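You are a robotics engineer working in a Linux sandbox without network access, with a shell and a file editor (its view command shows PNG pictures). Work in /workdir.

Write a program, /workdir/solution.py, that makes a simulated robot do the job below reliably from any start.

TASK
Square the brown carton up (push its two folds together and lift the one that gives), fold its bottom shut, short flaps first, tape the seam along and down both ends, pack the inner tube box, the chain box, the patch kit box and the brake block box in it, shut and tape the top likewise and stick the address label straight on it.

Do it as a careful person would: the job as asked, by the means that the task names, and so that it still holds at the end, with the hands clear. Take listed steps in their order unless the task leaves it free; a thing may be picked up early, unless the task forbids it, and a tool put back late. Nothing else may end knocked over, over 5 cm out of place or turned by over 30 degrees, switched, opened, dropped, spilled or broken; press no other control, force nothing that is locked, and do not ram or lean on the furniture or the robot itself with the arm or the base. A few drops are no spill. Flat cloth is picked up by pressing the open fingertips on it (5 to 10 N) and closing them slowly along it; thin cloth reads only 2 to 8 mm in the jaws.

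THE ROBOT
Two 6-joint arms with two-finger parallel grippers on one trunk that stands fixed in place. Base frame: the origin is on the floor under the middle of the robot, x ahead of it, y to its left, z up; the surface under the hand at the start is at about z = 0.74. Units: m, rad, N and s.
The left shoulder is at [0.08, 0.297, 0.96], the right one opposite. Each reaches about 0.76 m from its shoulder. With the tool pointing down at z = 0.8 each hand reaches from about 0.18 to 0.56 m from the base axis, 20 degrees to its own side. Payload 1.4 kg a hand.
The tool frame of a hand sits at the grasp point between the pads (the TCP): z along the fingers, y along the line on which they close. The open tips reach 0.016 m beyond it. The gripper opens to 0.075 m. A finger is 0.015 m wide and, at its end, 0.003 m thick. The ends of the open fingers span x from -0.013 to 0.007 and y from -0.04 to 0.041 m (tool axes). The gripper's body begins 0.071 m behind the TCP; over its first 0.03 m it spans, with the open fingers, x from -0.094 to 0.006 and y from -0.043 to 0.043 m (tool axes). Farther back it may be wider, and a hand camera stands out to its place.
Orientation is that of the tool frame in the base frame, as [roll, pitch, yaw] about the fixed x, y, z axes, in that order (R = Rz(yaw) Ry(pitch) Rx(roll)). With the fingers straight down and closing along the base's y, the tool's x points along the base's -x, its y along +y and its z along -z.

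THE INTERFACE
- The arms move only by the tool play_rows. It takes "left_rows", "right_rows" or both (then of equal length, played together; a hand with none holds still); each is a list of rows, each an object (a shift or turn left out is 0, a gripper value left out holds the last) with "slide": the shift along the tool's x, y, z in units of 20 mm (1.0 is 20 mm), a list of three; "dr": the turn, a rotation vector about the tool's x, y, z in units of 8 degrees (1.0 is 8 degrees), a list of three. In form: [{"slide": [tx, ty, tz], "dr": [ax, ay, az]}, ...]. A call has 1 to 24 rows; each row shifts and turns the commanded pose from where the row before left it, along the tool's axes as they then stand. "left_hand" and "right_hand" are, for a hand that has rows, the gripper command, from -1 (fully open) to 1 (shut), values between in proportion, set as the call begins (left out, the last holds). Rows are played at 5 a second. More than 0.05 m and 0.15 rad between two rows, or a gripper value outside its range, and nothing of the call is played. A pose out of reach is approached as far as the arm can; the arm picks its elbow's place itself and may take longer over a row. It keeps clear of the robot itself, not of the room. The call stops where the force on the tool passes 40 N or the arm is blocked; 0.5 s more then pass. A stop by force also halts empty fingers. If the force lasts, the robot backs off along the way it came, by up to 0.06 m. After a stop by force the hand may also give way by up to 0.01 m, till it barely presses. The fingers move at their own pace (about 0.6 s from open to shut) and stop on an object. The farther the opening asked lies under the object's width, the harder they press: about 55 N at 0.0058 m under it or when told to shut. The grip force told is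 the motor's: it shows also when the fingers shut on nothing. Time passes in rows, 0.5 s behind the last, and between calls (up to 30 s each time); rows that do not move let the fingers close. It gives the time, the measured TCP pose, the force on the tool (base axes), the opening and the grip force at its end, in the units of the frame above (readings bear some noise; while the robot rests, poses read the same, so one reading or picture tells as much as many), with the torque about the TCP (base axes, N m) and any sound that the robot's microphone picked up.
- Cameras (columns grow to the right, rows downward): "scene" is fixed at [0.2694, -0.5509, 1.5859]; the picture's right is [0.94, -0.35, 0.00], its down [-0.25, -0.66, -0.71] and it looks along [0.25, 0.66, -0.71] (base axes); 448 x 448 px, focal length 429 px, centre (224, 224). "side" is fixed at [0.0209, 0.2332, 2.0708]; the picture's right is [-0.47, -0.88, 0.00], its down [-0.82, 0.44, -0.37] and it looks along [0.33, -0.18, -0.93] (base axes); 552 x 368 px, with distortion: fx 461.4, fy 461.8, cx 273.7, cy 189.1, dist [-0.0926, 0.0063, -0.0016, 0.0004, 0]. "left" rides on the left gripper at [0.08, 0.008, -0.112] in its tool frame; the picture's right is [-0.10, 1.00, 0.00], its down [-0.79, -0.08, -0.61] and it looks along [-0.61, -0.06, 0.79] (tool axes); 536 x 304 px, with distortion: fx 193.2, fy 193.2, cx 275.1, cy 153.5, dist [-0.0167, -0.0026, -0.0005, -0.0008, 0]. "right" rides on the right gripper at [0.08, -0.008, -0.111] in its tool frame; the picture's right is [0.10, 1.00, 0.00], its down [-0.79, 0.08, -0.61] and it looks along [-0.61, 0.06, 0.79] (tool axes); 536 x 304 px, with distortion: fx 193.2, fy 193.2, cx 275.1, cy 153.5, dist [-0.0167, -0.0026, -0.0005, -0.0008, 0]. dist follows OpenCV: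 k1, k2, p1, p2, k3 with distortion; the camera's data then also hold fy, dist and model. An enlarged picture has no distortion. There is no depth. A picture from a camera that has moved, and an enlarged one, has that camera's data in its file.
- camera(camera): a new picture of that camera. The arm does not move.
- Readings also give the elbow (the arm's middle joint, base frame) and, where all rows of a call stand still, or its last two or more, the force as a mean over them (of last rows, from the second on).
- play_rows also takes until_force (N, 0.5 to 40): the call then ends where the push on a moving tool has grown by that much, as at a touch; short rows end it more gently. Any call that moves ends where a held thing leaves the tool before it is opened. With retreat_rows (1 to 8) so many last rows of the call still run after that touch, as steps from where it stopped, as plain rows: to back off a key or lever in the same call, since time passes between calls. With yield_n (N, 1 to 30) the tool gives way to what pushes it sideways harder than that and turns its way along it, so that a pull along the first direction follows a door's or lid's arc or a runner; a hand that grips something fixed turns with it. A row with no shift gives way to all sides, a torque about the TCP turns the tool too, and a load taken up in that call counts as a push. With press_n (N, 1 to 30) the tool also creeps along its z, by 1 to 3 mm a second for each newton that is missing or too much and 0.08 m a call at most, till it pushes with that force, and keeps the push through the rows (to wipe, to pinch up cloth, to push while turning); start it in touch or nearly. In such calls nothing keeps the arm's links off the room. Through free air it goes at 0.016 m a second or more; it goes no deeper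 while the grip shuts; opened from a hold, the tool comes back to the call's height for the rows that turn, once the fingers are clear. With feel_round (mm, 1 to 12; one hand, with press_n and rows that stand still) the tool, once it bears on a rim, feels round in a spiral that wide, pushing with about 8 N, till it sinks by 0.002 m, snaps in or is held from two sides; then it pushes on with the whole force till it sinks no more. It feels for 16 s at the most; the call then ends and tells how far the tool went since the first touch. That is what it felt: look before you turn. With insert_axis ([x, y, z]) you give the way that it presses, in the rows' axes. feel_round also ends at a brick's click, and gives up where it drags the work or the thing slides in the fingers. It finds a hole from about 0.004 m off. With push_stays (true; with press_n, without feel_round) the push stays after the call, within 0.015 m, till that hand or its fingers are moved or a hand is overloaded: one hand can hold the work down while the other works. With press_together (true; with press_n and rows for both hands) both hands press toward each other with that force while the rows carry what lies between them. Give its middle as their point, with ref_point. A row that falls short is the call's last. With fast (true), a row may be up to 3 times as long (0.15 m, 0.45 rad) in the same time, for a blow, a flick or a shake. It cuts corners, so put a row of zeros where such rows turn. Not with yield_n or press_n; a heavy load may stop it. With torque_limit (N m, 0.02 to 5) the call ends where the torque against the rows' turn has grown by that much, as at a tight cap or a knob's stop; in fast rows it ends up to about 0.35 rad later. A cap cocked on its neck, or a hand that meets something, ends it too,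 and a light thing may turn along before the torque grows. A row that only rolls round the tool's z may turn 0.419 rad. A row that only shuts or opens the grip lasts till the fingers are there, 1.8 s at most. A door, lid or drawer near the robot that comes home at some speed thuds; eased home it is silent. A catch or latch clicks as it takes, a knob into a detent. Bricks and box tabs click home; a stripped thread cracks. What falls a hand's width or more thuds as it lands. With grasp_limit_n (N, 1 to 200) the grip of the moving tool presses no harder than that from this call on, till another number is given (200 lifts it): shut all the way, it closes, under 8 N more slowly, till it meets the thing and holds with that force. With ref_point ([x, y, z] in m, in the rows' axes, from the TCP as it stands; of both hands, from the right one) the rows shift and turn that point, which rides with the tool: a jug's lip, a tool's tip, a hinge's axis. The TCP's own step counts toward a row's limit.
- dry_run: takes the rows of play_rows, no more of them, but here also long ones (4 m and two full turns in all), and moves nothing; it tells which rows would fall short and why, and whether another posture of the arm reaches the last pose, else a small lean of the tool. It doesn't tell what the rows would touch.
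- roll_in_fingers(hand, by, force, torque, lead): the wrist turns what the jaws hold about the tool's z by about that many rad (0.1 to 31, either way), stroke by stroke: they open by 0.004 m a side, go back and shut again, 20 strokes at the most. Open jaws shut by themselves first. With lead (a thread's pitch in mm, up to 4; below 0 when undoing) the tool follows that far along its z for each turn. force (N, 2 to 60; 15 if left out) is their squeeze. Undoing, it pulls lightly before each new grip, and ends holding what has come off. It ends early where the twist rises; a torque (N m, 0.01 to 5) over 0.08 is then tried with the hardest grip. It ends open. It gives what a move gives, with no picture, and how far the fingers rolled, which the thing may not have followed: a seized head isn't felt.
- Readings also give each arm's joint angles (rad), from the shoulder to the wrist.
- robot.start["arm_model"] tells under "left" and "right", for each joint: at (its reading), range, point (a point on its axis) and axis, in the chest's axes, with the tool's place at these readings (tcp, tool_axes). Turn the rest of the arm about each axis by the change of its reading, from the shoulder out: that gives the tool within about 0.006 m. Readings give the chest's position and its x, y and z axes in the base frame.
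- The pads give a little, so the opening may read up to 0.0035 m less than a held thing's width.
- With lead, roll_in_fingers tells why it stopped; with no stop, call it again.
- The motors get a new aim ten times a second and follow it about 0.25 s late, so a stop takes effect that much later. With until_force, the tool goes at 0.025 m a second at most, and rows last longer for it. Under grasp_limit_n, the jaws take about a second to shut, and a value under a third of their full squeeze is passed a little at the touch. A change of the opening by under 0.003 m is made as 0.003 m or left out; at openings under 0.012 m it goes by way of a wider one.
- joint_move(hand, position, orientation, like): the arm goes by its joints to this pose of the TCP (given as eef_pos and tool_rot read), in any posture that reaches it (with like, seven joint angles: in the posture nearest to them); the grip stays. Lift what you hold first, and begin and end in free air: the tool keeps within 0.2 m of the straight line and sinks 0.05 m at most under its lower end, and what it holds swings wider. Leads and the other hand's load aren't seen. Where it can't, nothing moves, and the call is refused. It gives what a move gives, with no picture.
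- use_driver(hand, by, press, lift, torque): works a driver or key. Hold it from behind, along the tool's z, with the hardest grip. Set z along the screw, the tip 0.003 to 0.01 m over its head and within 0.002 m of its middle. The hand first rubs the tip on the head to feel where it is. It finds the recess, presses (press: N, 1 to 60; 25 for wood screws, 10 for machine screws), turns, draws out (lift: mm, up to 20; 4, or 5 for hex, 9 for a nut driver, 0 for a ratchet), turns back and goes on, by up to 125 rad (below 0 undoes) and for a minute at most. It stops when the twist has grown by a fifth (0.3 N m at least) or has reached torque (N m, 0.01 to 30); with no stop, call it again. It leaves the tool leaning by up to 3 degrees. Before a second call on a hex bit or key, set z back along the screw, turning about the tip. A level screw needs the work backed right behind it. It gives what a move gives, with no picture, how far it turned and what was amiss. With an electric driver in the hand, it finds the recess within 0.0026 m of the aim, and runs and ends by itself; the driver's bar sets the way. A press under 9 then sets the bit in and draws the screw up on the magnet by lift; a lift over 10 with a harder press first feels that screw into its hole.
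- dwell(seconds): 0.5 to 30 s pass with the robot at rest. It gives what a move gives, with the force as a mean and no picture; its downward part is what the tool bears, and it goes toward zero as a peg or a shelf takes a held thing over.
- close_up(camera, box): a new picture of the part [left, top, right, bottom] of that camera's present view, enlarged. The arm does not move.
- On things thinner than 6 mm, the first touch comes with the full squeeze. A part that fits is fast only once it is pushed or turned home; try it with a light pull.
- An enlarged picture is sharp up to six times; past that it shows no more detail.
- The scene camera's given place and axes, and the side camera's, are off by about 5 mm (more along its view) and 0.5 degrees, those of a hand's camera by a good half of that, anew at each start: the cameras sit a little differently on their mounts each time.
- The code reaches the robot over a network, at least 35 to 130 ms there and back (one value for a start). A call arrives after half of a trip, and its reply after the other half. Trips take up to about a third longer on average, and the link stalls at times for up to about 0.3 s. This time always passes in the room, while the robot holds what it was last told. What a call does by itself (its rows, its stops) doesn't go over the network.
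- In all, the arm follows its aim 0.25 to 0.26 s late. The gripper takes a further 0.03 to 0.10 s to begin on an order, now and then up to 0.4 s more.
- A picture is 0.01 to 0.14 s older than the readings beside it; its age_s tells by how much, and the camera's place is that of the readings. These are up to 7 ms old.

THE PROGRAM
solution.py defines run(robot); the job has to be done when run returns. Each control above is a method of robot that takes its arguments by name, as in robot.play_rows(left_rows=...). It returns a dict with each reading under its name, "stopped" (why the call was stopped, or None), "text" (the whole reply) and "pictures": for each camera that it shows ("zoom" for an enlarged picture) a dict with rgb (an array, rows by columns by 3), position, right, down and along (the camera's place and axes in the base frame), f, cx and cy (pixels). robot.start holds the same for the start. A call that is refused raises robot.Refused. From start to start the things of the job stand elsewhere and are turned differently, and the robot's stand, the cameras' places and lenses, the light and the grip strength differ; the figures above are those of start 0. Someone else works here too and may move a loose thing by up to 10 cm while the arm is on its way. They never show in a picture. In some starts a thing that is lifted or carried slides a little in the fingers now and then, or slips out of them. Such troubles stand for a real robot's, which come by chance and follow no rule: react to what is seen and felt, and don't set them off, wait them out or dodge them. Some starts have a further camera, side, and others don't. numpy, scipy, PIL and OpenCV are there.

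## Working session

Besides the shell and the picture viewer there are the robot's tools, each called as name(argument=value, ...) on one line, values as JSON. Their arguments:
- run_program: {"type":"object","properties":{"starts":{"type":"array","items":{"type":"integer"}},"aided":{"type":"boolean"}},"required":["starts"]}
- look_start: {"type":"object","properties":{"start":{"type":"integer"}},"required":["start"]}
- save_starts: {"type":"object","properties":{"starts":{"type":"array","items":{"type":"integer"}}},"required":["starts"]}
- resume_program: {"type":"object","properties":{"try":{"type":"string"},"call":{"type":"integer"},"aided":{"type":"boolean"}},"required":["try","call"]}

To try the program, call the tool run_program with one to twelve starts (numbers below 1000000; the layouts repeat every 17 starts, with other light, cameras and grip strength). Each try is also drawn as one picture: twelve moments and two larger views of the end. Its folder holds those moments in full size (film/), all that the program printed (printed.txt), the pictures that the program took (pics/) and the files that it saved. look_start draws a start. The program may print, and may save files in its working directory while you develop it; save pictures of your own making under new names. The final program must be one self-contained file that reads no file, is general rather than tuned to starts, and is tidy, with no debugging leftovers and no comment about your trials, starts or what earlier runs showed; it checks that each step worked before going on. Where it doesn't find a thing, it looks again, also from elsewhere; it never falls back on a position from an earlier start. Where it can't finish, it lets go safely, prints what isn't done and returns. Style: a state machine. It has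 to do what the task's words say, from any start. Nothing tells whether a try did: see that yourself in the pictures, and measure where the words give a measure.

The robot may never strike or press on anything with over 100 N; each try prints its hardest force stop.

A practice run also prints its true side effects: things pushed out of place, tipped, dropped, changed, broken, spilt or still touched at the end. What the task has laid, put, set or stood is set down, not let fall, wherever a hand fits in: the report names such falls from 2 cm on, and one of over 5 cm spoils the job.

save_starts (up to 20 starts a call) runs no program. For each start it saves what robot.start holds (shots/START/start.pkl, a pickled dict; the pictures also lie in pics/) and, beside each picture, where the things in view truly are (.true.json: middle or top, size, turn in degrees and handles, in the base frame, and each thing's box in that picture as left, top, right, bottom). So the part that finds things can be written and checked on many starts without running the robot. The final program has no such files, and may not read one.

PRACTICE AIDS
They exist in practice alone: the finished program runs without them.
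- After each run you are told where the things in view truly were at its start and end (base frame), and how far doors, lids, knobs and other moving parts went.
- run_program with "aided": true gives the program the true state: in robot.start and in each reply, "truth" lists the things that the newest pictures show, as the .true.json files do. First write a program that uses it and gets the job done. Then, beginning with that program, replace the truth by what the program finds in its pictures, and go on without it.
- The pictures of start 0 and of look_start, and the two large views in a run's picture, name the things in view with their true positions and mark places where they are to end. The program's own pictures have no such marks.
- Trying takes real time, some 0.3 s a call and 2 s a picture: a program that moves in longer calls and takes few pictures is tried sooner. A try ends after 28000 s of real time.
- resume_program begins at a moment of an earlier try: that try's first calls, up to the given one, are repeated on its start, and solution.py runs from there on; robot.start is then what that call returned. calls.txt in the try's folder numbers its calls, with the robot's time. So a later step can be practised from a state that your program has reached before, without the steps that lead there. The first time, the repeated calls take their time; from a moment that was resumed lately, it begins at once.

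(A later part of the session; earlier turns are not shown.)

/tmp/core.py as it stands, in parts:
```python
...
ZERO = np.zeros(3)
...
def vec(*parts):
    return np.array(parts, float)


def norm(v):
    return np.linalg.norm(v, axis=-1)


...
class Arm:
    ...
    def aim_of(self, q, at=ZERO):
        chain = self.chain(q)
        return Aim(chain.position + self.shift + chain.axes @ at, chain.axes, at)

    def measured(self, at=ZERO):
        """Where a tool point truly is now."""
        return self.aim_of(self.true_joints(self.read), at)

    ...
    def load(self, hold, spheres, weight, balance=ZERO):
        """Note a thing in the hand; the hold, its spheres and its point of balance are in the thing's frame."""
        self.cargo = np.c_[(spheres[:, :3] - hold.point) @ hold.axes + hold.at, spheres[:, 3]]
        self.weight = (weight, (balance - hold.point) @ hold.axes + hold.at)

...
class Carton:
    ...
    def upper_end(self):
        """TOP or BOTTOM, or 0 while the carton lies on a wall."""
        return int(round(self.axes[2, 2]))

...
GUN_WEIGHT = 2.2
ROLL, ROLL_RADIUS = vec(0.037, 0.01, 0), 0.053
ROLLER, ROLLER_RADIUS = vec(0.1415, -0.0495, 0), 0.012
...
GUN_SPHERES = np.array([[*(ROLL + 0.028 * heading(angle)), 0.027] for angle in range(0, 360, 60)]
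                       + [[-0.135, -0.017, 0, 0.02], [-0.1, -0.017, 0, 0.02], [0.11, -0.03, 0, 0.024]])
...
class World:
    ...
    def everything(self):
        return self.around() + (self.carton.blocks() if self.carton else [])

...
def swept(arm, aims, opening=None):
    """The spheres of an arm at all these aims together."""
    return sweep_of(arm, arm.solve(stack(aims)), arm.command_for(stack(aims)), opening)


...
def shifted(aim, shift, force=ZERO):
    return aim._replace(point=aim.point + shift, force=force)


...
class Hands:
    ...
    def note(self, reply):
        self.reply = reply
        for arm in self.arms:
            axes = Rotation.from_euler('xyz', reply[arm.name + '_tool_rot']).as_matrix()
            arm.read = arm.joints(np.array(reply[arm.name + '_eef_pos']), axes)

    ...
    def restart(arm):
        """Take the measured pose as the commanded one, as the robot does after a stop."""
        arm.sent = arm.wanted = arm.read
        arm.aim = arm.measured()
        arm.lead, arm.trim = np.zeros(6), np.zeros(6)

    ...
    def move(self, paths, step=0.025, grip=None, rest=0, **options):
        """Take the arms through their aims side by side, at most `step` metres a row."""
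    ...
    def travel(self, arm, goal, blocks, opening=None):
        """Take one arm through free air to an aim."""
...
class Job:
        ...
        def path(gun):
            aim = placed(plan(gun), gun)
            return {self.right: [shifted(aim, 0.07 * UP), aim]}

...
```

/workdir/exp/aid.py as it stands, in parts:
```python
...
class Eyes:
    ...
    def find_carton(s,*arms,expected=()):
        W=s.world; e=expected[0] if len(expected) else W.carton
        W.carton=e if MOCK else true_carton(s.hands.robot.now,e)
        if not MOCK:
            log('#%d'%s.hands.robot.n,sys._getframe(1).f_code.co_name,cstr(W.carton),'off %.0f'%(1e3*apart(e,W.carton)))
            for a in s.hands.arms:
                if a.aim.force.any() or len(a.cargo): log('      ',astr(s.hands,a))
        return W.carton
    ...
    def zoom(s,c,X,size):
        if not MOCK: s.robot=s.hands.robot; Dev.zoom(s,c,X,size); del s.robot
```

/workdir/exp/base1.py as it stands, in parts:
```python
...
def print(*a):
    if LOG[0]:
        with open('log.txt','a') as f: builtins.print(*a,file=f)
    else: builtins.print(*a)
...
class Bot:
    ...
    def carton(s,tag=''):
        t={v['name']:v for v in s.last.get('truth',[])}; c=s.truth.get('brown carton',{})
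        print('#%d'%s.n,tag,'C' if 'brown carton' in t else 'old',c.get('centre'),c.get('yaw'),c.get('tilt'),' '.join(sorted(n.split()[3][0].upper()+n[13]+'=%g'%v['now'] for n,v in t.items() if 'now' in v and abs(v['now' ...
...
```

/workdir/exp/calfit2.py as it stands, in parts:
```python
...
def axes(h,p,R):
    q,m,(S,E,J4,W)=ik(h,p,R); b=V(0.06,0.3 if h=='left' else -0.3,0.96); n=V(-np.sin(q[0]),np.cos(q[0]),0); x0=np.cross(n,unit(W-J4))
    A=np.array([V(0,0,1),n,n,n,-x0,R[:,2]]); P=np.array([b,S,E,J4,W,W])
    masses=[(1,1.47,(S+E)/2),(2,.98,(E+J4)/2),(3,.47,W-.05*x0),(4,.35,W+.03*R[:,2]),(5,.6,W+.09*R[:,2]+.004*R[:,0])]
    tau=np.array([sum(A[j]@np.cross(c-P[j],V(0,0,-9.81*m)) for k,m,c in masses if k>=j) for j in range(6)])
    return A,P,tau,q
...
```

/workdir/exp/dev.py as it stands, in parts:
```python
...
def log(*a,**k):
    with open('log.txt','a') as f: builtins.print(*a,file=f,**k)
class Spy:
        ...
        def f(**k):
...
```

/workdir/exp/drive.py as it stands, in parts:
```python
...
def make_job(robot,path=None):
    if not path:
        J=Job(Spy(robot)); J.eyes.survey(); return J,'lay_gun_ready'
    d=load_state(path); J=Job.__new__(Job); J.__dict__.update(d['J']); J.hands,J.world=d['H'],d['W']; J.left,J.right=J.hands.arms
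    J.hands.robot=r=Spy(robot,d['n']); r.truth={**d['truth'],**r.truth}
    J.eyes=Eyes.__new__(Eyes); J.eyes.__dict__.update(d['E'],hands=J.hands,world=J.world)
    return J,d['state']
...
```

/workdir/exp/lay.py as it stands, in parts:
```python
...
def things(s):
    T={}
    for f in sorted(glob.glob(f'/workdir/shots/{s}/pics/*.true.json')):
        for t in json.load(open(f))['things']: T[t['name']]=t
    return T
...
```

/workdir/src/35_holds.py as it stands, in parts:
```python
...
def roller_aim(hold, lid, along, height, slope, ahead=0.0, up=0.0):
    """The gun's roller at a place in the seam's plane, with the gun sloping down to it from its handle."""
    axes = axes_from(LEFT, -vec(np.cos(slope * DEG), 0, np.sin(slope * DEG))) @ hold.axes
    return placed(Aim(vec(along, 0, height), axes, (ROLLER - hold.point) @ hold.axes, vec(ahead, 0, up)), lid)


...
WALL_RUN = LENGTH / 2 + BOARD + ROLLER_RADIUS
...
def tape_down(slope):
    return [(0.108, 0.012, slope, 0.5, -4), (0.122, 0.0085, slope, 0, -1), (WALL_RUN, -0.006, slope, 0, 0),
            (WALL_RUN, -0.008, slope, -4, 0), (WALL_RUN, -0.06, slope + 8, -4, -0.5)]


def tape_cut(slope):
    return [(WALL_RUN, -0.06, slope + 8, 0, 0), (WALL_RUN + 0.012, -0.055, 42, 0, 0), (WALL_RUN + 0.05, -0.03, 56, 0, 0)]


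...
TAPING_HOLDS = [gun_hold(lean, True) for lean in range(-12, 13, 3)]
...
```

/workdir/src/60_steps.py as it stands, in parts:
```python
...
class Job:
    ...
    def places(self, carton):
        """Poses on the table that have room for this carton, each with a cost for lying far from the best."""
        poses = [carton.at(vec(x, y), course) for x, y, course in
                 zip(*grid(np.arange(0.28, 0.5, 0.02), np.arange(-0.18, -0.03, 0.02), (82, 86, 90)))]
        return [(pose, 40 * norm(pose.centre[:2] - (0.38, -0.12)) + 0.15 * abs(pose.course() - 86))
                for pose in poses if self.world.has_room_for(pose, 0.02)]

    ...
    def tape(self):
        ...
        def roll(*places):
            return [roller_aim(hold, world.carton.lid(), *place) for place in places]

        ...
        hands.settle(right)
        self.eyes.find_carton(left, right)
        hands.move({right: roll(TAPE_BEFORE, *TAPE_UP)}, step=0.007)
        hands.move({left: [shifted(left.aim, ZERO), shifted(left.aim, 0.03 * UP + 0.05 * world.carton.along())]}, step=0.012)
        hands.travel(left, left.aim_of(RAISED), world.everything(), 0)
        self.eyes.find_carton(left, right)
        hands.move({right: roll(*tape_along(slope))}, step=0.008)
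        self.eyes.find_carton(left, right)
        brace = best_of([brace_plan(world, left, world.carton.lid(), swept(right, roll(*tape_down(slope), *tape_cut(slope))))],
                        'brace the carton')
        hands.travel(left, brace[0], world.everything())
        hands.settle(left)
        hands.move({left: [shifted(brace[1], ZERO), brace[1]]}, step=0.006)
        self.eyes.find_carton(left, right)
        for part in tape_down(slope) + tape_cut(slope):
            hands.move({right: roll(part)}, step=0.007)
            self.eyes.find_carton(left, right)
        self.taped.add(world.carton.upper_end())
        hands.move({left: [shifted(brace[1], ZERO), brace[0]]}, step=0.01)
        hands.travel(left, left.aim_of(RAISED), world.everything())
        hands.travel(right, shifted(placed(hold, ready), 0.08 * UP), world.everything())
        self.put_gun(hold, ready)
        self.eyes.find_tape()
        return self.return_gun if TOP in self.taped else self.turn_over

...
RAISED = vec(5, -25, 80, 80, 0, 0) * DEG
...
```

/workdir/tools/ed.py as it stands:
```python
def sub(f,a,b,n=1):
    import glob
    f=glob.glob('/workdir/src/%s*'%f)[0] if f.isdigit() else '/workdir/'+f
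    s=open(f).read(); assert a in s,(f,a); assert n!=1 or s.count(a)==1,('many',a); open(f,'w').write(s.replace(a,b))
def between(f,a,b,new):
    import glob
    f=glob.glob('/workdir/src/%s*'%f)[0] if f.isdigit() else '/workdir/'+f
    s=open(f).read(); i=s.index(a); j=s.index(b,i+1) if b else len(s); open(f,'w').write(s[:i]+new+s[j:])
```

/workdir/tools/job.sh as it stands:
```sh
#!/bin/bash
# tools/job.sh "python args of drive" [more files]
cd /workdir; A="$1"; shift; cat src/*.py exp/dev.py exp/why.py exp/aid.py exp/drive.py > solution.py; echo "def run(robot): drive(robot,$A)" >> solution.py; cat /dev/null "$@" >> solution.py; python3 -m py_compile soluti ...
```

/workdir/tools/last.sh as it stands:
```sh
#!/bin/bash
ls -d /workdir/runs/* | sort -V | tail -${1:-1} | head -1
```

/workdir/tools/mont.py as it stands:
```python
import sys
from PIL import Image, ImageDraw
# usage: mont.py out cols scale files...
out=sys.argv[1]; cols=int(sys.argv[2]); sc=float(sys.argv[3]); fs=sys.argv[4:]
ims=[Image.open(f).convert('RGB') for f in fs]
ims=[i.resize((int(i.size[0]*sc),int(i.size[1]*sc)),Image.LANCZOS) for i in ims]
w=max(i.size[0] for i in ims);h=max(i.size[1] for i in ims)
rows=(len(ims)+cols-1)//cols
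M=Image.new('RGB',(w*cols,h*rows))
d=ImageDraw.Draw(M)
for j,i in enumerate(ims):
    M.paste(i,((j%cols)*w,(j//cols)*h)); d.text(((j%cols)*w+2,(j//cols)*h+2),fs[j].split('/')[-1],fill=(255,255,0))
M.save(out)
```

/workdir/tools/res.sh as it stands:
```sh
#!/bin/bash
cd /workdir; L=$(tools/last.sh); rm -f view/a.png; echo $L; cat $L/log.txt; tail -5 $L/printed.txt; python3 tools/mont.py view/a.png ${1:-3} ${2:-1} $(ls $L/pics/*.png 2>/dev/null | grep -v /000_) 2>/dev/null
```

```bash
cd /workdir; export OMP_NUM_THREADS=1; sed -i 's/(0.38, -0.12)) + 0.15/(0.395, -0.11)) + 0.15/' src/60_steps.py; cd tools; python3 - <<'EOF'
from ed import *
sub('60',"""        for part in tape_down(slope) + tape_cut(slope):
            hands.move({right: roll(part)}, step=0.007)
            self.eyes.find_carton(left, right)
        self.taped.add(world.carton.upper_end())
        hands.move({left: [shifted(brace[1], ZERO), brace[0]]}, step=0.01)
        hands.travel(left, left.aim_of(RAISED), world.everything())
""","""        hands.move({right: roll(*tape_down(slope), tape_cut(slope)[0])}, step=0.007)
        self.eyes.find_carton(left, right)
        hands.move({left: [shifted(brace[1], ZERO), brace[0]]}, step=0.01)
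        hands.travel(left, left.aim_of(RAISED), world.everything())
        self.eyes.find_carton(left, right)
        for part in tape_cut(slope)[1:]:
            hands.move({right: roll(part)}, step=0.007)
            self.eyes.find_carton(left, right)
        self.taped.add(world.carton.upper_end())
""")
sub('60',"swept(right, roll(*tape_down(slope), *tape_cut(slope))))]","swept(right, roll(*tape_down(slope))))]")
EOF
cd ..; tools/job.sh "'/workdir/runs/073_start14/state85.pkl','pack',state='tape'"; python3 tools/mock.py runs/073_start14/state85.pkl
```

```text
=== #85 tape t=194 cpu=0 [ 0.394 -0.082  0.871] yaw 85/-0 z [ 0. -0. -1.] th 88 B0=90 B1=90 B2=90 T3=2 B3=90
=== #126 turn_over t=194 cpu=3 [ 0.394 -0.082  0.871] yaw 85/-0 z [ 0. -0. -1.] th 88 B0=90 B1=90 B2=90 T3=2 B3=90
=== end #145
mock ok: 60 calls 605 rows ~163 s, cpu 7.8
```

resume_program(try="073_start14", call=85, aided=true)

```text
start 14: the program ran to its end; ended at 362 s after 60 calls; force stops 0; side effects: none; picture: runs/079_start14/film.png
truly, at the start (base frame, m): brown carton middle [0.4, -0.04, 0.742], turned -90.0 degrees; inner tube box middle [0.32, 0.155, 0.761], turned 2.0 degrees; brown carton inside top [0.355, -0.04, 0.823], turned -90.0 degrees; chain box middle [0.298, 0.248, 0.755], turned 59.0 degrees; patch kit box middle [0.45, 0.15, 0.752], turned -93.0 degrees; brake block box middle [0.423, 0.265, 0.755], turned -76.0 degrees; address label middle [0.575, 0.19, 0.815], turned -90.0 degrees; brown carton left bottom flap middle [0.313, -0.01, 0.748], turned to 0.0 degrees (shut 90.0, open 0.0); brown carton front bottom flap middle [0.309, -0.04, 0.742], turned to 0.0 degrees (shut 90.0, open 0.0); brown carton back bottom flap middle [0.309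, -0.2, 0.751], turned to 0.0 degrees (shut 90.0, open 0.0); brown carton left wall middle [0.4, -0.01, 0.748], turned to 2.0 degrees (shut 90.0, open 0.0); brown carton right bottom flap middle [0.312, -0.23, 0.745], turned to -0.0 degrees (shut 90.0, open 0.0); brown carton back wall middle [0.4, -0.2, 0.751], turned to 178.0 degrees (shut 90.0, open 0.0); brown carton right wall middle [0.4, -0.23, 0.745], turned to 2.0 degrees (shut 90.0, open 0.0); brown carton left top flap middle [0.487, -0.01, 0.748], turned to 0.0 degrees (shut 90.0, open 0.0); brown carton front top flap middle [0.491, -0.04, 0.742], turned to 0.0 degrees (shut 90.0, open 0.0)
truly, at the end (base frame, m): brown carton middle [0.479, -0.104, 0.792], turned -94.0 degrees; inner tube box middle [0.32, 0.155, 0.761], turned 2.0 degrees; chain box middle [0.298, 0.248, 0.755], turned 59.0 degrees; patch kit box middle [0.45, 0.15, 0.752], turned -93.0 degrees; brake block box middle [0.423, 0.265, 0.755], turned -76.0 degrees; address label middle [0.575, 0.19, 0.815], turned -90.0 degrees; brown carton left wall middle [0.404, 0.011, 0.792], turned to 88.2 degrees (shut 90.0, open 0.0); brown carton right wall middle [0.389, -0.213, 0.792], turned to 88.2 degrees (shut 90.0, open 0.0); brown carton right top flap middle [0.39, -0.213, 0.88], turned to -0.0 degrees (shut 90.0, open 0.0); brown carton left top flap middle [0.404, 0.011, 0.88], turned to -0.0 degrees (shut 90.0, open 0.0); brown carton left bottom flap middle [0.403, -0.03, 0.746], turned to 89.9 degrees (shut 90.0, open 0.0); brown carton right bottom flap middle [0.391, -0.172, 0.746], turned to 89.9 degrees (shut 90.0, open 0.0); brown carton front bottom flap middle [0.438, -0.101, 0.742], turned to 90.2 degrees (shut 90.0,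 open 0.0); brown carton back bottom flap middle [0.356, -0.101, 0.742], turned to 90.2 degrees (shut 90.0, open 0.0); brown carton back wall middle [0.315, -0.098, 0.792], turned to 91.8 degrees (shut 90.0, open 0.0); brown carton front top flap middle [0.479, -0.104, 0.884], turned to -0.1 degrees (shut 90.0, open 0.0)
truly, parts that move: brown carton left bottom flap turns from 90 (shut) to 0 (open) degrees: 0 at the start, 0 to 90 on the way, 89.9 at the end; brown carton front bottom flap turns from 90 (shut) to 0 (open) degrees: 0 at the start, 0 to 90.3 on the way, 90.2 at the end; brown carton back bottom flap turns from 90 (shut) to 0 (open) degrees: 0 at the start, 0 to 90.3 on the way, 90.2 at the end; brown carton left wall turns from 90 (shut) to 0 (open) degrees: 2 at the start, 2 to 88.2 on the way, 88.2 at the end; brown carton right bottom flap turns from 90 (shut) to 0 (open) degrees: -0 at the start, -0 to 90 on the way, 89.9 at the end; brown carton back wall turns from 90 (shut) to 0 (open) degrees: 178 at the start, 91.8 to 178 on the way, 91.8 at the end; brown carton right wall turns from 90 (shut) to 0 (open) degrees: 2 at the start, 2 to 88.2 on the way, 88.2 at the end; brown carton left top flap turns from 90 (shut) to 0 (open) degrees: 0 at the start, 0 to 0 on the way, -0 at the end
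```

```bash
cd /workdir; tools/res.sh 3 0.8
```

```text
/workdir/runs/079_start14
=== #85 tape t=194 cpu=0 
#89 red tape gun [0.42, -0.513, 0.769] 39.0 0 exp [ 0.42  -0.513  0.769] 39
#100 tape [ 0.396 -0.082  0.871] yaw 85/0 z [-0.  0. -1.] th 88 B0=90 B1=90 B2=90 T3=2 B3=90 off 3
       l [ 0.385 -0.006  0.919] err [-4  3 -7] dq [0.1 1.2 1.3 2.6 3.1 0.4] F [  0.8   0.7 -11.3] w 0.0430
       r [ 0.384 -0.227  0.867] err [2 1 1] dq [ 0.3  0.4 -0.6 -4.5  0.  -0.9] F [-2.8  0.3  3.5] w 0.0217
   #101 None ['heard: rip, rip']
   #102 None ['heard: rip']
#104 tape [ 0.393 -0.082  0.871] yaw 85/-0 z [-0. -0. -1.] th 88 B0=90 B1=90 B2=90 T3=2 B3=90 off 4
       r [ 0.393 -0.092  0.932] err [-2  5 -4] dq [-0.1  0.4 -0.4  1.7  0.1 -0.6] F [ 2.1  0.4 -4.2] w 0.0217
   #105 None ['heard: rip, rip, rip']
   #106 None ['heard: rip, rip']
#107 tape [ 0.392 -0.082  0.871] yaw 85/0 z [ 0.  0. -1.] th 88 B0=90 B1=90 B2=90 T3=2 B3=90 off 1
       r [0.397 0.002 0.936] err [-2 -1  0] dq [-0.1  0.2 -0.6 -0.6 -0.1  4. ] F [ 0.5 -0.7 -4.2] w 0.0217
#112 tape [ 0.392 -0.082  0.871] yaw 85/0 z [ 0.  0. -1.] th 88 B0=90 B1=90 B2=90 T3=2 B3=90 off 0
       l [ 0.342 -0.054  0.918] err [-3  4 -6] dq [0.2 1.  2.1 2.9 1.2 1.2] F [  0.1   1.1 -12.5] w 0.0000
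       r [0.397 0.002 0.936] err [-2  0  0] dq [-0.1  0.2 -0.7 -0.5 -0.2  4. ] F [ 0.6 -0.9 -4.2] w 0.0217
   #113 None ['heard: rip, rip']
#113 tape [ 0.392 -0.082  0.871] yaw 85/0 z [ 0.  0. -1.] th 88 B0=90 B1=90 B2=90 T3=2 B3=90 off 0
       l [ 0.342 -0.054  0.918] err [-3  4 -6] dq [0.2 0.9 2.3 2.7 1.2 1.2] F [  0.1   1.  -12.6] w 0.0000
       r [0.401 0.047 0.858] err [-1  3 -6] dq [-0.1 -0.5 -0.8 -0.2  0.9 -2.1] F [ 0.7 -0.1  0.4] w 0.0217
#115 tape [ 0.392 -0.082  0.871] yaw 85/0 z [ 0.  0. -1.] th 88 B0=90 B1=90 B2=90 T3=2 B3=90 off 0
       r [0.401 0.047 0.857] err [-1  4 -6] dq [-0.1 -0.4 -0.9 -0.2  0.8 -2.3] F [ 0.6 -0.1  0.4] w 0.0217
#116 tape [ 0.392 -0.082  0.871] yaw 85/0 z [ 0.  0. -1.] th 88 B0=90 B1=90 B2=90 T3=2 B3=90 off 0
       r [0.404 0.058 0.865] err [ 1  3 -3] dq [-0.2 -0.7 -0.4 -0.6  0.8 -1.2] F [ 0.7 -0.3 -0.4] w 0.0217
#117 tape [ 0.392 -0.082  0.871] yaw 85/0 z [ 0.  0. -1.] th 88 B0=90 B1=90 B2=90 T3=2 B3=90 off 0
       r [0.403 0.092 0.891] err [-3 -1 -3] dq [-0.2 -0.7 -0.6  0.6  0.9 -0.5] F [ 0.6 -0.2 -0.7] w 0.0217
   #118 None ['heard: snap']
#123 red tape gun [0.422, -0.517, 0.769] 38.0 0 exp [ 0.42  -0.513  0.769] 39
=== #127 turn_over t=300 cpu=3 
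#132 approach [ 0.392 -0.082  0.871] yaw 85/0 z [ 0.  0. -1.] th 88 B0=90 B1=90 B2=90 T3=2 B3=90 off 0
#136 carry [ 0.398 -0.102  0.823] yaw 85/-0 z [-1.    0.09  0.  ] th 88 B0=90 B1=90 B2=90 B3=90 off 5
#141 approach [ 0.398 -0.102  0.823] yaw 85/-0 z [-1.    0.09  0.  ] th 88 B0=90 B1=90 B2=90 B3=90 off 0
#145 carry [ 0.397 -0.101  0.792] yaw 86/0 z [ 0. -0.  1.] th 88 B0=90 B1=90 B2=90 B3=90 off 3
=== end #145
```

View /workdir/view/a.png

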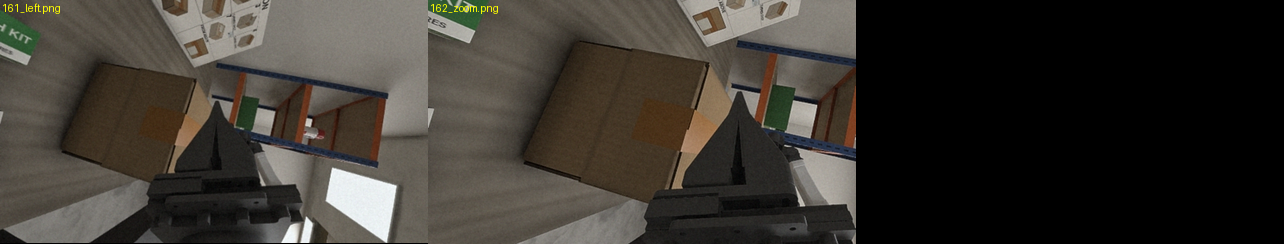

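View /workdir/runs/079_start14/film.png

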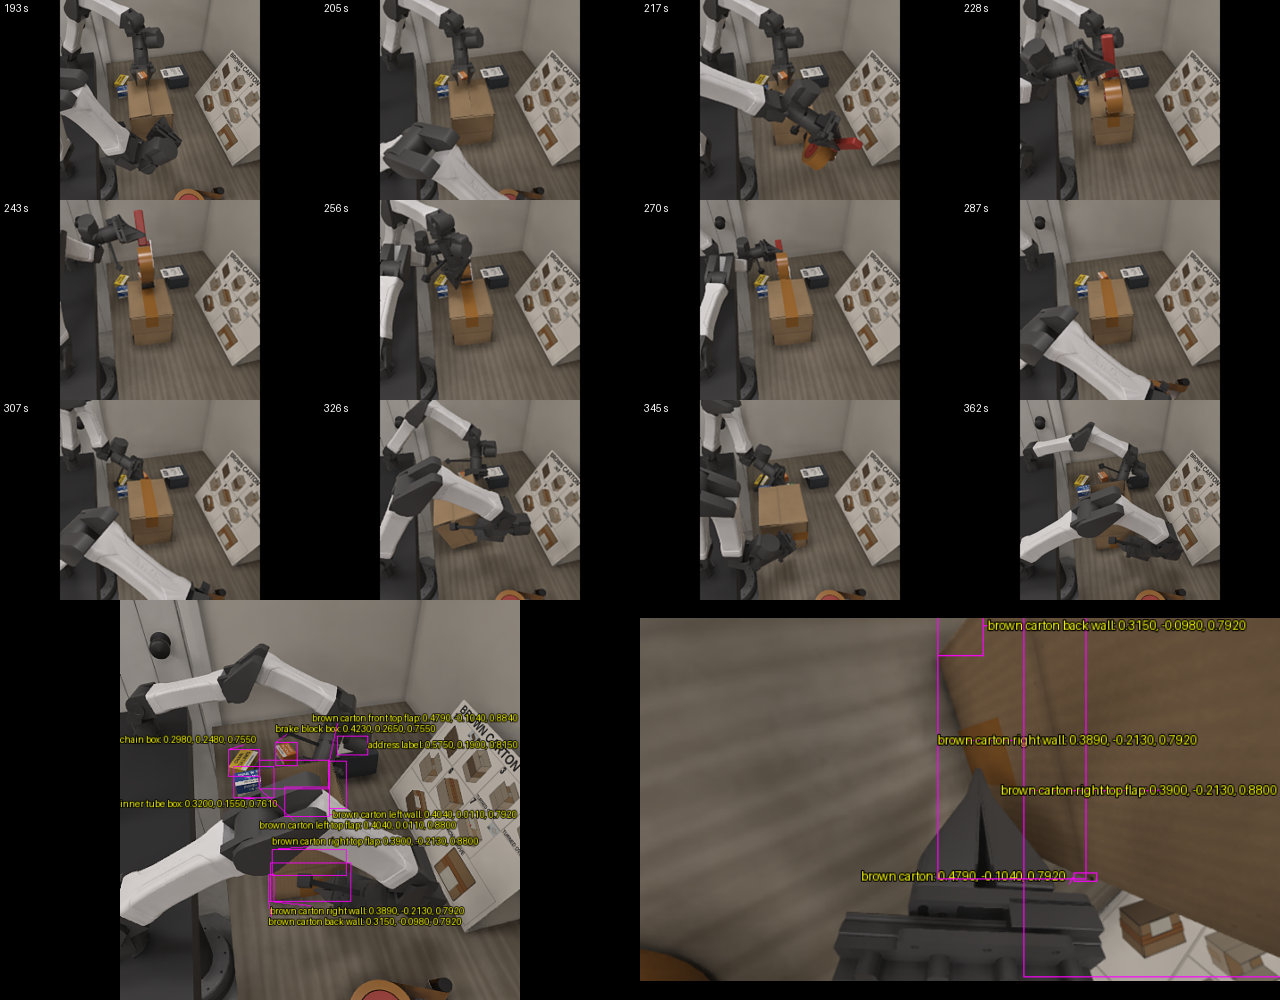

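```bash
cd /workdir; export OMP_NUM_THREADS=1; cat > exp/e36.py <<'EOF'

def run(robot):
    J,_=make_job(robot,'/workdir/runs/073_start14/state85.pkl'); H=J.hands; R=J.right; H.note(robot.start)
    J.eyes.find_carton()
    H.robot.joint_move(hand='right',position=list(robot.start['right_eef_pos']),orientation=list(robot.start['right_tool_rot']))
    for a in H.arms: H.restart(a)
    lid=J.world.carton.lid(); J.world.gun=None
    P=vec(.401,.047,.857); m=R.measured()
    hold=min(TAPING_HOLDS,key=lambda h:norm(m.point+m.axes@((ROLLER-h.point)@h.axes)-P)); log(m.point+m.axes@((ROLLER-hold.point)@hold.axes))
    R.load(hold,GUN_SPHERES,GUN_WEIGHT,ROLL); R.opening=0
    for a,h,s in((.002,-.06,40),(.002,-.06,50),(.003,-.06,55),(.004,-.06,60),(.005,-.06,65),(.006,-.06,70),(.007,-.06,80),(.03,-.06,80),(.05,-.05,80),(.06,-.04,80),(.07,-.03,80),(.08,-.02,80),(.09,0,80)):
        H.move({R:roller_aim(hold,lid,WALL_RUN+a,h,s)},step=.01); log(a,h,s); J.eyes.find_carton()
        if 'snap' in H.reply['text']: break
    J.eyes.zoom('side',P,.3)
EOF
tools/job.sh None exp/e36.py
```

```text
(no output)
```

resume_program(try="079_start14", call=115, aided=true)

```text
start 14: the program ran to its end; ended at 285 s after 12 calls; force stops 0; side effects: spares gun is still touched; picture: runs/080_start14/film.png
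truly, at the start (base frame, m): brown carton middle [0.4, -0.04, 0.742], turned -90.0 degrees; inner tube box middle [0.32, 0.155, 0.761], turned 2.0 degrees; brown carton inside top [0.355, -0.04, 0.823], turned -90.0 degrees; chain box middle [0.298, 0.248, 0.755], turned 59.0 degrees; patch kit box middle [0.45, 0.15, 0.752], turned -93.0 degrees; brake block box middle [0.423, 0.265, 0.755], turned -76.0 degrees; address label middle [0.575, 0.19, 0.815], turned -90.0 degrees; brown carton left bottom flap middle [0.313, -0.01, 0.748], turned to 0.0 degrees (shut 90.0, open 0.0); brown carton front bottom flap middle [0.309, -0.04, 0.742], turned to 0.0 degrees (shut 90.0, open 0.0); brown carton back bottom flap middle [0.309, -0.2, 0.751], turned to 0.0 degrees (shut 90.0, open 0.0); brown carton left wall middle [0.4, -0.01, 0.748], turned to 2.0 degrees (shut 90.0, open 0.0); brown carton right bottom flap middle [0.312, -0.23, 0.745], turned to -0.0 degrees (shut 90.0, open 0.0); brown carton back wall middle [0.4, -0.2, 0.751], turned to 178.0 degrees (shut 90.0, open 0.0); brown carton right wall middle [0.4, -0.23, 0.745], turned to 2.0 degrees (shut 90.0, open 0.0); brown carton left top flap middle [0.487, -0.01, 0.748], turned to 0.0 degrees (shut 90.0, open 0.0); brown carton front top flap middle [0.491, -0.04, 0.742], turned to 0.0 degrees (shut 90.0, open 0.0)
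truly, at the end (base frame, m): brown carton middle [0.309, -0.106, 0.871], turned -93.0 degrees; inner tube box middle [0.32, 0.155, 0.761], turned 2.0 degrees; brown carton inside top [0.391, -0.11, 0.916], turned -93.0 degrees; chain box middle [0.298, 0.248, 0.755], turned 59.0 degrees; patch kit box middle [0.45, 0.15, 0.752], turned -93.0 degrees; brake block box middle [0.423, 0.265, 0.755], turned -76.0 degrees; address label middle [0.575, 0.19, 0.815], turned -90.0 degrees; red tape gun middle [0.406, 0.078, 1.031], turned -85.0 degrees; brown carton left bottom flap middle [0.393, -0.041, 0.918], turned to 90.0 degrees (shut 90.0, open 0.0); brown carton left wall middle [0.397, -0.001, 0.871], turned to 88.2 degrees (shut 90.0, open 0.0); brown carton front bottom flap middle [0.35, -0.108, 0.922], turned to 90.3 degrees (shut 90.0, open 0.0); brown carton back bottom flap middle [0.432, -0.117, 0.922], turned to 90.2 degrees (shut 90.0, open 0.0); brown carton back wall middle [0.472, -0.119, 0.871], turned to 91.8 degrees (shut 90.0, open 0.0); brown carton left top flap middle [0.397, -0.001, 0.784], turned to -0.0 degrees (shut 90.0, open 0.0); brown carton right bottom flap middle [0.388, -0.184, 0.918], turned to 90.0 degrees (shut 90.0, open 0.0); label feeder middle [0.601, 0.19, 0.777], turned -90.0 degrees
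truly, parts that move: brown carton left bottom flap turns from 90 (shut) to 0 (open) degrees: 0 at the start, 0 to 90 on the way, 90 at the end; brown carton front bottom flap turns from 90 (shut) to 0 (open) degrees: 0 at the start, 0 to 90.3 on the way, 90.3 at the end; brown carton back bottom flap turns from 90 (shut) to 0 (open) degrees: 0 at the start, 0 to 90.3 on the way, 90.2 at the end; brown carton left wall turns from 90 (shut) to 0 (open) degrees: 2 at the start, 2 to 88.2 on the way, 88.2 at the end; brown carton right bottom flap turns from 90 (shut) to 0 (open) degrees: -0 at the start, -0 to 90 on the way, 90 at the end; brown carton back wall turns from 90 (shut) to 0 (open) degrees: 178 at the start, 91.8 to 178 on the way, 91.8 at the end; brown carton right wall turns from 90 (shut) to 0 (open) degrees: 2 at the start, 2 to 88.2 on the way, 88.2 at the end; brown carton left top flap turns from 90 (shut) to 0 (open) degrees: 0 at the start, 0 to 0 on the way, -0 at the end
```

```bash
cd /workdir; tools/res.sh 3 0.8
```

```text
/workdir/runs/080_start14
#85 run [ 0.392 -0.082  0.871] yaw 85/0 z [ 0.  0. -1.] th 88 B0=90 B1=90 B2=90 T3=2 B3=90 off 3
       l [0.293 0.321 1.172] err [-96 329 247] dq [-43.7  53.    3.2 -24.1 -21.7  51.2] F [ 239.6  -19.9 -316. ] w 0.0000
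[0.398 0.045 0.856]
0.002 -0.06 40
#87 run [ 0.392 -0.082  0.871] yaw 85/0 z [ 0.  0. -1.] th 88 B0=90 B1=90 B2=90 T3=2 B3=90 off 0
       r [0.401 0.047 0.861] err [-1  2 -3] dq [-0.2 -0.8 -0.  -1.1  1.5 -1.3] F [ 1.   0.  -0.1] w 0.0217
0.002 -0.06 50
#88 run [ 0.392 -0.082  0.871] yaw 85/0 z [ 0.  0. -1.] th 88 B0=90 B1=90 B2=90 T3=2 B3=90 off 0
       r [0.402 0.048 0.861] err [ 0  3 -3] dq [-0.1 -0.7  0.3 -2.   1.6 -1.7] F [0.5 0.3 1. ] w 0.0217
0.003 -0.06 55
#89 run [ 0.392 -0.082  0.871] yaw 85/0 z [ 0.  0. -1.] th 88 B0=90 B1=90 B2=90 T3=2 B3=90 off 0
       r [0.402 0.049 0.861] err [ 0  2 -3] dq [-0.1 -0.7  0.1 -2.2  1.4 -1.6] F [0.4 0.3 1. ] w 0.0217
0.004 -0.06 60
#90 run [ 0.392 -0.085  0.871] yaw 86/0 z [ 0.  0. -1.] th 88 B0=90 B1=90 B2=90 T3=2 B3=90 off 4
       r [0.403 0.049 0.862] err [ 0  2 -2] dq [-0.1 -0.6 -0.1 -1.6  1.2 -1. ] F [0.1 0.3 0.7] w 0.0217
0.005 -0.06 65
#91 run [ 0.392 -0.089  0.871] yaw 86/0 z [ 0.  0. -1.] th 88 B0=90 B1=90 B2=90 T3=2 B3=90 off 4
       r [0.402 0.051 0.862] err [ 0  3 -1] dq [-0.1 -0.5 -0.1 -1.7  1.  -1.1] F [0.1 0.1 0.6] w 0.0217
0.006 -0.06 70
#92 run [ 0.392 -0.096  0.871] yaw 86/0 z [ 0.  0. -1.] th 88 B0=90 B1=90 B2=90 T3=2 B3=90 off 8
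       r [0.403 0.05  0.863] err [ 0  1 -1] dq [-0.1 -0.4 -0.3 -1.9  0.7 -0.8] F [-0.4  0.2  0.7] w 0.0217
0.007 -0.06 80
#93 run [ 0.391 -0.112  0.871] yaw 87/0 z [ 0.  0. -1.] th 88 B0=90 B1=90 B2=90 T3=2 B3=90 off 17
       r [0.402 0.052 0.865] err [0 2 1] dq [-0.1 -0.3 -0.  -2.4  0.5 -0.7] F [-0.3 -0.   0.6] w 0.0217
0.03 -0.06 80
#94 run [ 0.391 -0.112  0.871] yaw 87/0 z [ 0.  0. -1.] th 88 B0=90 B1=90 B2=90 T3=2 B3=90 off 0
       r [0.404 0.071 0.862] err [ 0 -2 -2] dq [ 0.2 -0.3 -0.3 -0.1  0.9 -1.1] F [-1.  -0.2  0.6] w 0.0217
0.05 -0.05 80
#95 run [ 0.391 -0.112  0.871] yaw 87/0 z [ 0.  0. -1.] th 88 B0=90 B1=90 B2=90 T3=2 B3=90 off 0
       r [0.406 0.091 0.872] err [ 0 -2 -2] dq [ 0.2 -0.2 -0.6  0.4  0.9 -1. ] F [-1.  -0.1  0.3] w 0.0217
   #96 None ['heard: snap']
0.06 -0.04 80
#96 run [ 0.391 -0.113  0.871] yaw 87/0 z [ 0.  0. -1.] th 88 B0=90 B1=90 B2=90 T3=2 B3=90 off 0
       r [0.406 0.101 0.883] err [-1 -2 -1] dq [ 0.1 -0.2 -0.4  0.4  1.1 -0.9] F [-0.6 -0.1  0.1] w 0.0217
```

```bash
cd /workdir; export OMP_NUM_THREADS=1; cd tools; python3 - <<'EOF'
from ed import *
sub('35',"""    return [(WALL_RUN, -0.06, slope + 8, 0, 0), (WALL_RUN + 0.012, -0.055, 42, 0, 0), (WALL_RUN + 0.05, -0.03, 56, 0, 0)]""",
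"""    return [(WALL_RUN, -0.06, slope + 8, 0, 0), (WALL_RUN + 0.012, -0.055, 42, 0, 0), (WALL_RUN + 0.045, -0.03, 56, 0, 0),
            (WALL_RUN + 0.05, 0.035, 60, 0, 0)]""")
EOF
cd ..; tools/job.sh "'/workdir/runs/079_start14/state145.pkl'"; python3 tools/mock.py runs/079_start14/state145.pkl; cat exp/lay.py
```

```text
=== #145 pack t=362 cpu=0 [ 0.397 -0.101  0.792] yaw 86/0 z [ 0. -0.  1.] th 88 B0=90 B1=90 B2=90 B3=90
TROUBLE
no posture serves to pack the inner tube box
#146
['pack:1349', 'approach:1028', 'plan:1345', 'best_of:538']
pack_plan left 77 of 4: 1:[0.4  0.01 0.88] sph31/47 -3mm; 1:[ 0.48 -0.1   0.88] sph8/47 -1mm; 2:[ 0.48 -0.1   0.88] sph8/47 -1mm
l [0.407 0.042 0.804] err [-3  4  1] dq [ 0. -0.  0.  0. -0. -0.] F [0. 0. 0.] w 0.0000
r [ 0.401 -0.105  0.79 ] err [ 4 -4 -2] dq [-0.  0. -0.  0. -0. -0.] F [-0. -0.  0.] w 0.0000
=== end #146
mock ok: 1 calls 13 rows ~3 s, cpu 0.5
import json,glob,numpy as np,cv2,pickle
def things(s):
    T={}
    for f in sorted(glob.glob(f'/workdir/shots/{s}/pics/*.true.json')):
        for t in json.load(open(f))['things']: T[t['name']]=t
    return T
if __name__=='__main__':
    import sys; sys.path.insert(0,'exp')
    from base1 import proj
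    ims=[]
    for s in range(17):
        T=things(s); c=T.get('brown carton',{})
        st=pickle.load(open(f'shots/{s}/start.pkl','rb'))
        print(s,c.get('centre'),c.get('yaw'),'label',T.get('address label',{}).get('centre'),T.get('address label',{}).get('yaw'),'side' in st['pictures'],np.round(st['pictures']['scene']['position'],2),np.round(st['left_eef_pos'],2),np.round(st['right_eef_pos'],2))
        y,x=np.meshgrid(np.arange(.6,-.7,-1/280),np.arange(.85,0,-1/280))
        p=st['pictures'].get('side',st['pictures']['scene']); p={k:(np.array(v) if isinstance(v,list) else v) for k,v in p.items()}
        m=proj(p,np.stack([x,y,0*x+.745],-1)).astype(np.float32)
        im=cv2.remap(p['rgb'],m[...,0],m[...,1],cv2.INTER_LINEAR); cv2.putText(im,str(s),(2,15),0,.5,(255,255,0))
        for yy in(.3,0,-.3): cv2.circle(im,(int((.6-yy)*280),int((.85-.06)*280)),3,(0,255,0),-1)
        ims.append(im)
    ims+=[0*im]*3
    cv2.imwrite('view/a.png',np.vstack([np.hstack(ims[i:i+5]) for i in range(0,20,5)])[...,::-1])
```

```bash
cd /workdir; export OMP_NUM_THREADS=1; python3 - <<'EOF'
import sys; sys.path.insert(0,'exp')
from lay import *
for s in range(17):
    T=things(s); f=lambda n:'%5.2f %5.2f %4.0f'%(*T[n]['centre'][:2],T[n]['yaw']) if n in T else '       -        '
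    print('%2d'%s,' | '.join(f(n) for n in('brown carton','inner tube box','chain box','patch kit box','brake block box','address label','red tape gun')))
print({k for s in range(17) for k in things(s) if 'carton' not in k})
EOF
python3 exp/lay.py > /dev/null
```

```text
 0  0.45  0.01  -90 |  0.33  0.25  156 |  0.39  0.39  113 |  0.63  0.09   46 |  0.49  0.40  154 |  0.62  0.24  -90 |  0.50 -0.38    5
 1  0.35 -0.03  -91 |  0.38  0.22   26 |  0.36  0.40  135 |  0.49  0.15 -108 |  0.47  0.34  -97 |  0.60  0.28  -95 |        -        
 2  0.33  0.07  -80 |  0.25  0.46  144 |  0.34  0.34   15 |  0.36  0.24  -83 |  0.23  0.28  -29 |  0.51  0.33  -89 |        -        
 3  0.45 -0.09  -90 |  0.46  0.28 -176 |  0.36  0.17  -29 |  0.50  0.06   15 |  0.51  0.15  -72 |  0.62  0.14  -90 |        -        
 4  0.39 -0.05  -80 |  0.29  0.13   22 |  0.62  0.27  168 |  0.41  0.27  179 |  0.38  0.36  -77 |  0.61  0.16  -88 |        -        
 5  0.41 -0.05  -88 |  0.33  0.16  -46 |  0.32  0.28   25 |  0.45  0.12  -42 |  0.47  0.21 -114 |  0.58  0.24 -120 |        -        
 6  0.40 -0.02  -68 |  0.29  0.16   15 |  0.30  0.29  -19 |  0.42  0.18 -109 |  0.45  0.31   15 |  0.60  0.17  -59 |        -        
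 7        -         |  0.38  0.17  -51 |  0.41  0.29   63 |  0.60  0.18  151 |  0.62  0.29   61 |  0.70  0.21  -88 |        -        
 8  0.40 -0.04  -90 |  0.32  0.15    2 |  0.34  0.31  165 |  0.45  0.15  -93 |  0.57  0.04 -144 |  0.57  0.19  -90 |        -        
 9  0.47 -0.12  -71 |  0.38  0.12    0 |  0.38  0.28   84 |  0.51  0.21  -20 |  0.48  0.10 -176 |  0.63  0.19  -67 |        -        
10  0.29 -0.08  -76 |  0.26  0.17  -89 |  0.24  0.30  -55 |  0.41  0.23  143 |  0.43  0.35   50 |  0.52  0.24  -90 |        -        
11  0.45 -0.09  -90 |  0.48  0.13   29 |  0.33  0.24 -128 |  0.63 -0.01   76 |  0.51  0.27  147 |  0.62  0.14  -90 |        -        
12  0.41 -0.02  -79 |  0.36  0.19   35 |  0.27  0.33  -77 |  0.41  0.37   91 |  0.56  0.13  -95 |  0.51  0.25  -69 |        -        
13  0.25 -0.01  -85 |  0.26  0.17    6 |  0.25  0.27    4 |  0.44  0.36   10 |  0.35  0.26   90 |  0.49  0.18  -77 |        -        
14  0.40 -0.04  -90 |  0.32  0.15    2 |  0.30  0.25   59 |  0.45  0.15  -93 |  0.42  0.27  -76 |  0.57  0.19  -90 |        -        
15        -         |  0.45  0.12  168 |  0.59  0.09  106 |  0.56  0.22  -93 |  0.49  0.29   16 |  0.68  0.14  -90 |        -        
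16  0.45 -0.02  -65 |  0.38  0.25  150 |  0.38  0.38  108 |  0.53  0.24 -152 |  0.66  0.36   73 |  0.69  0.21  -97 |        -        
{'address label', 'brake block box', 'red tape gun', 'inner tube box', 'patch kit box', 'chain box', 'label feeder'}
```

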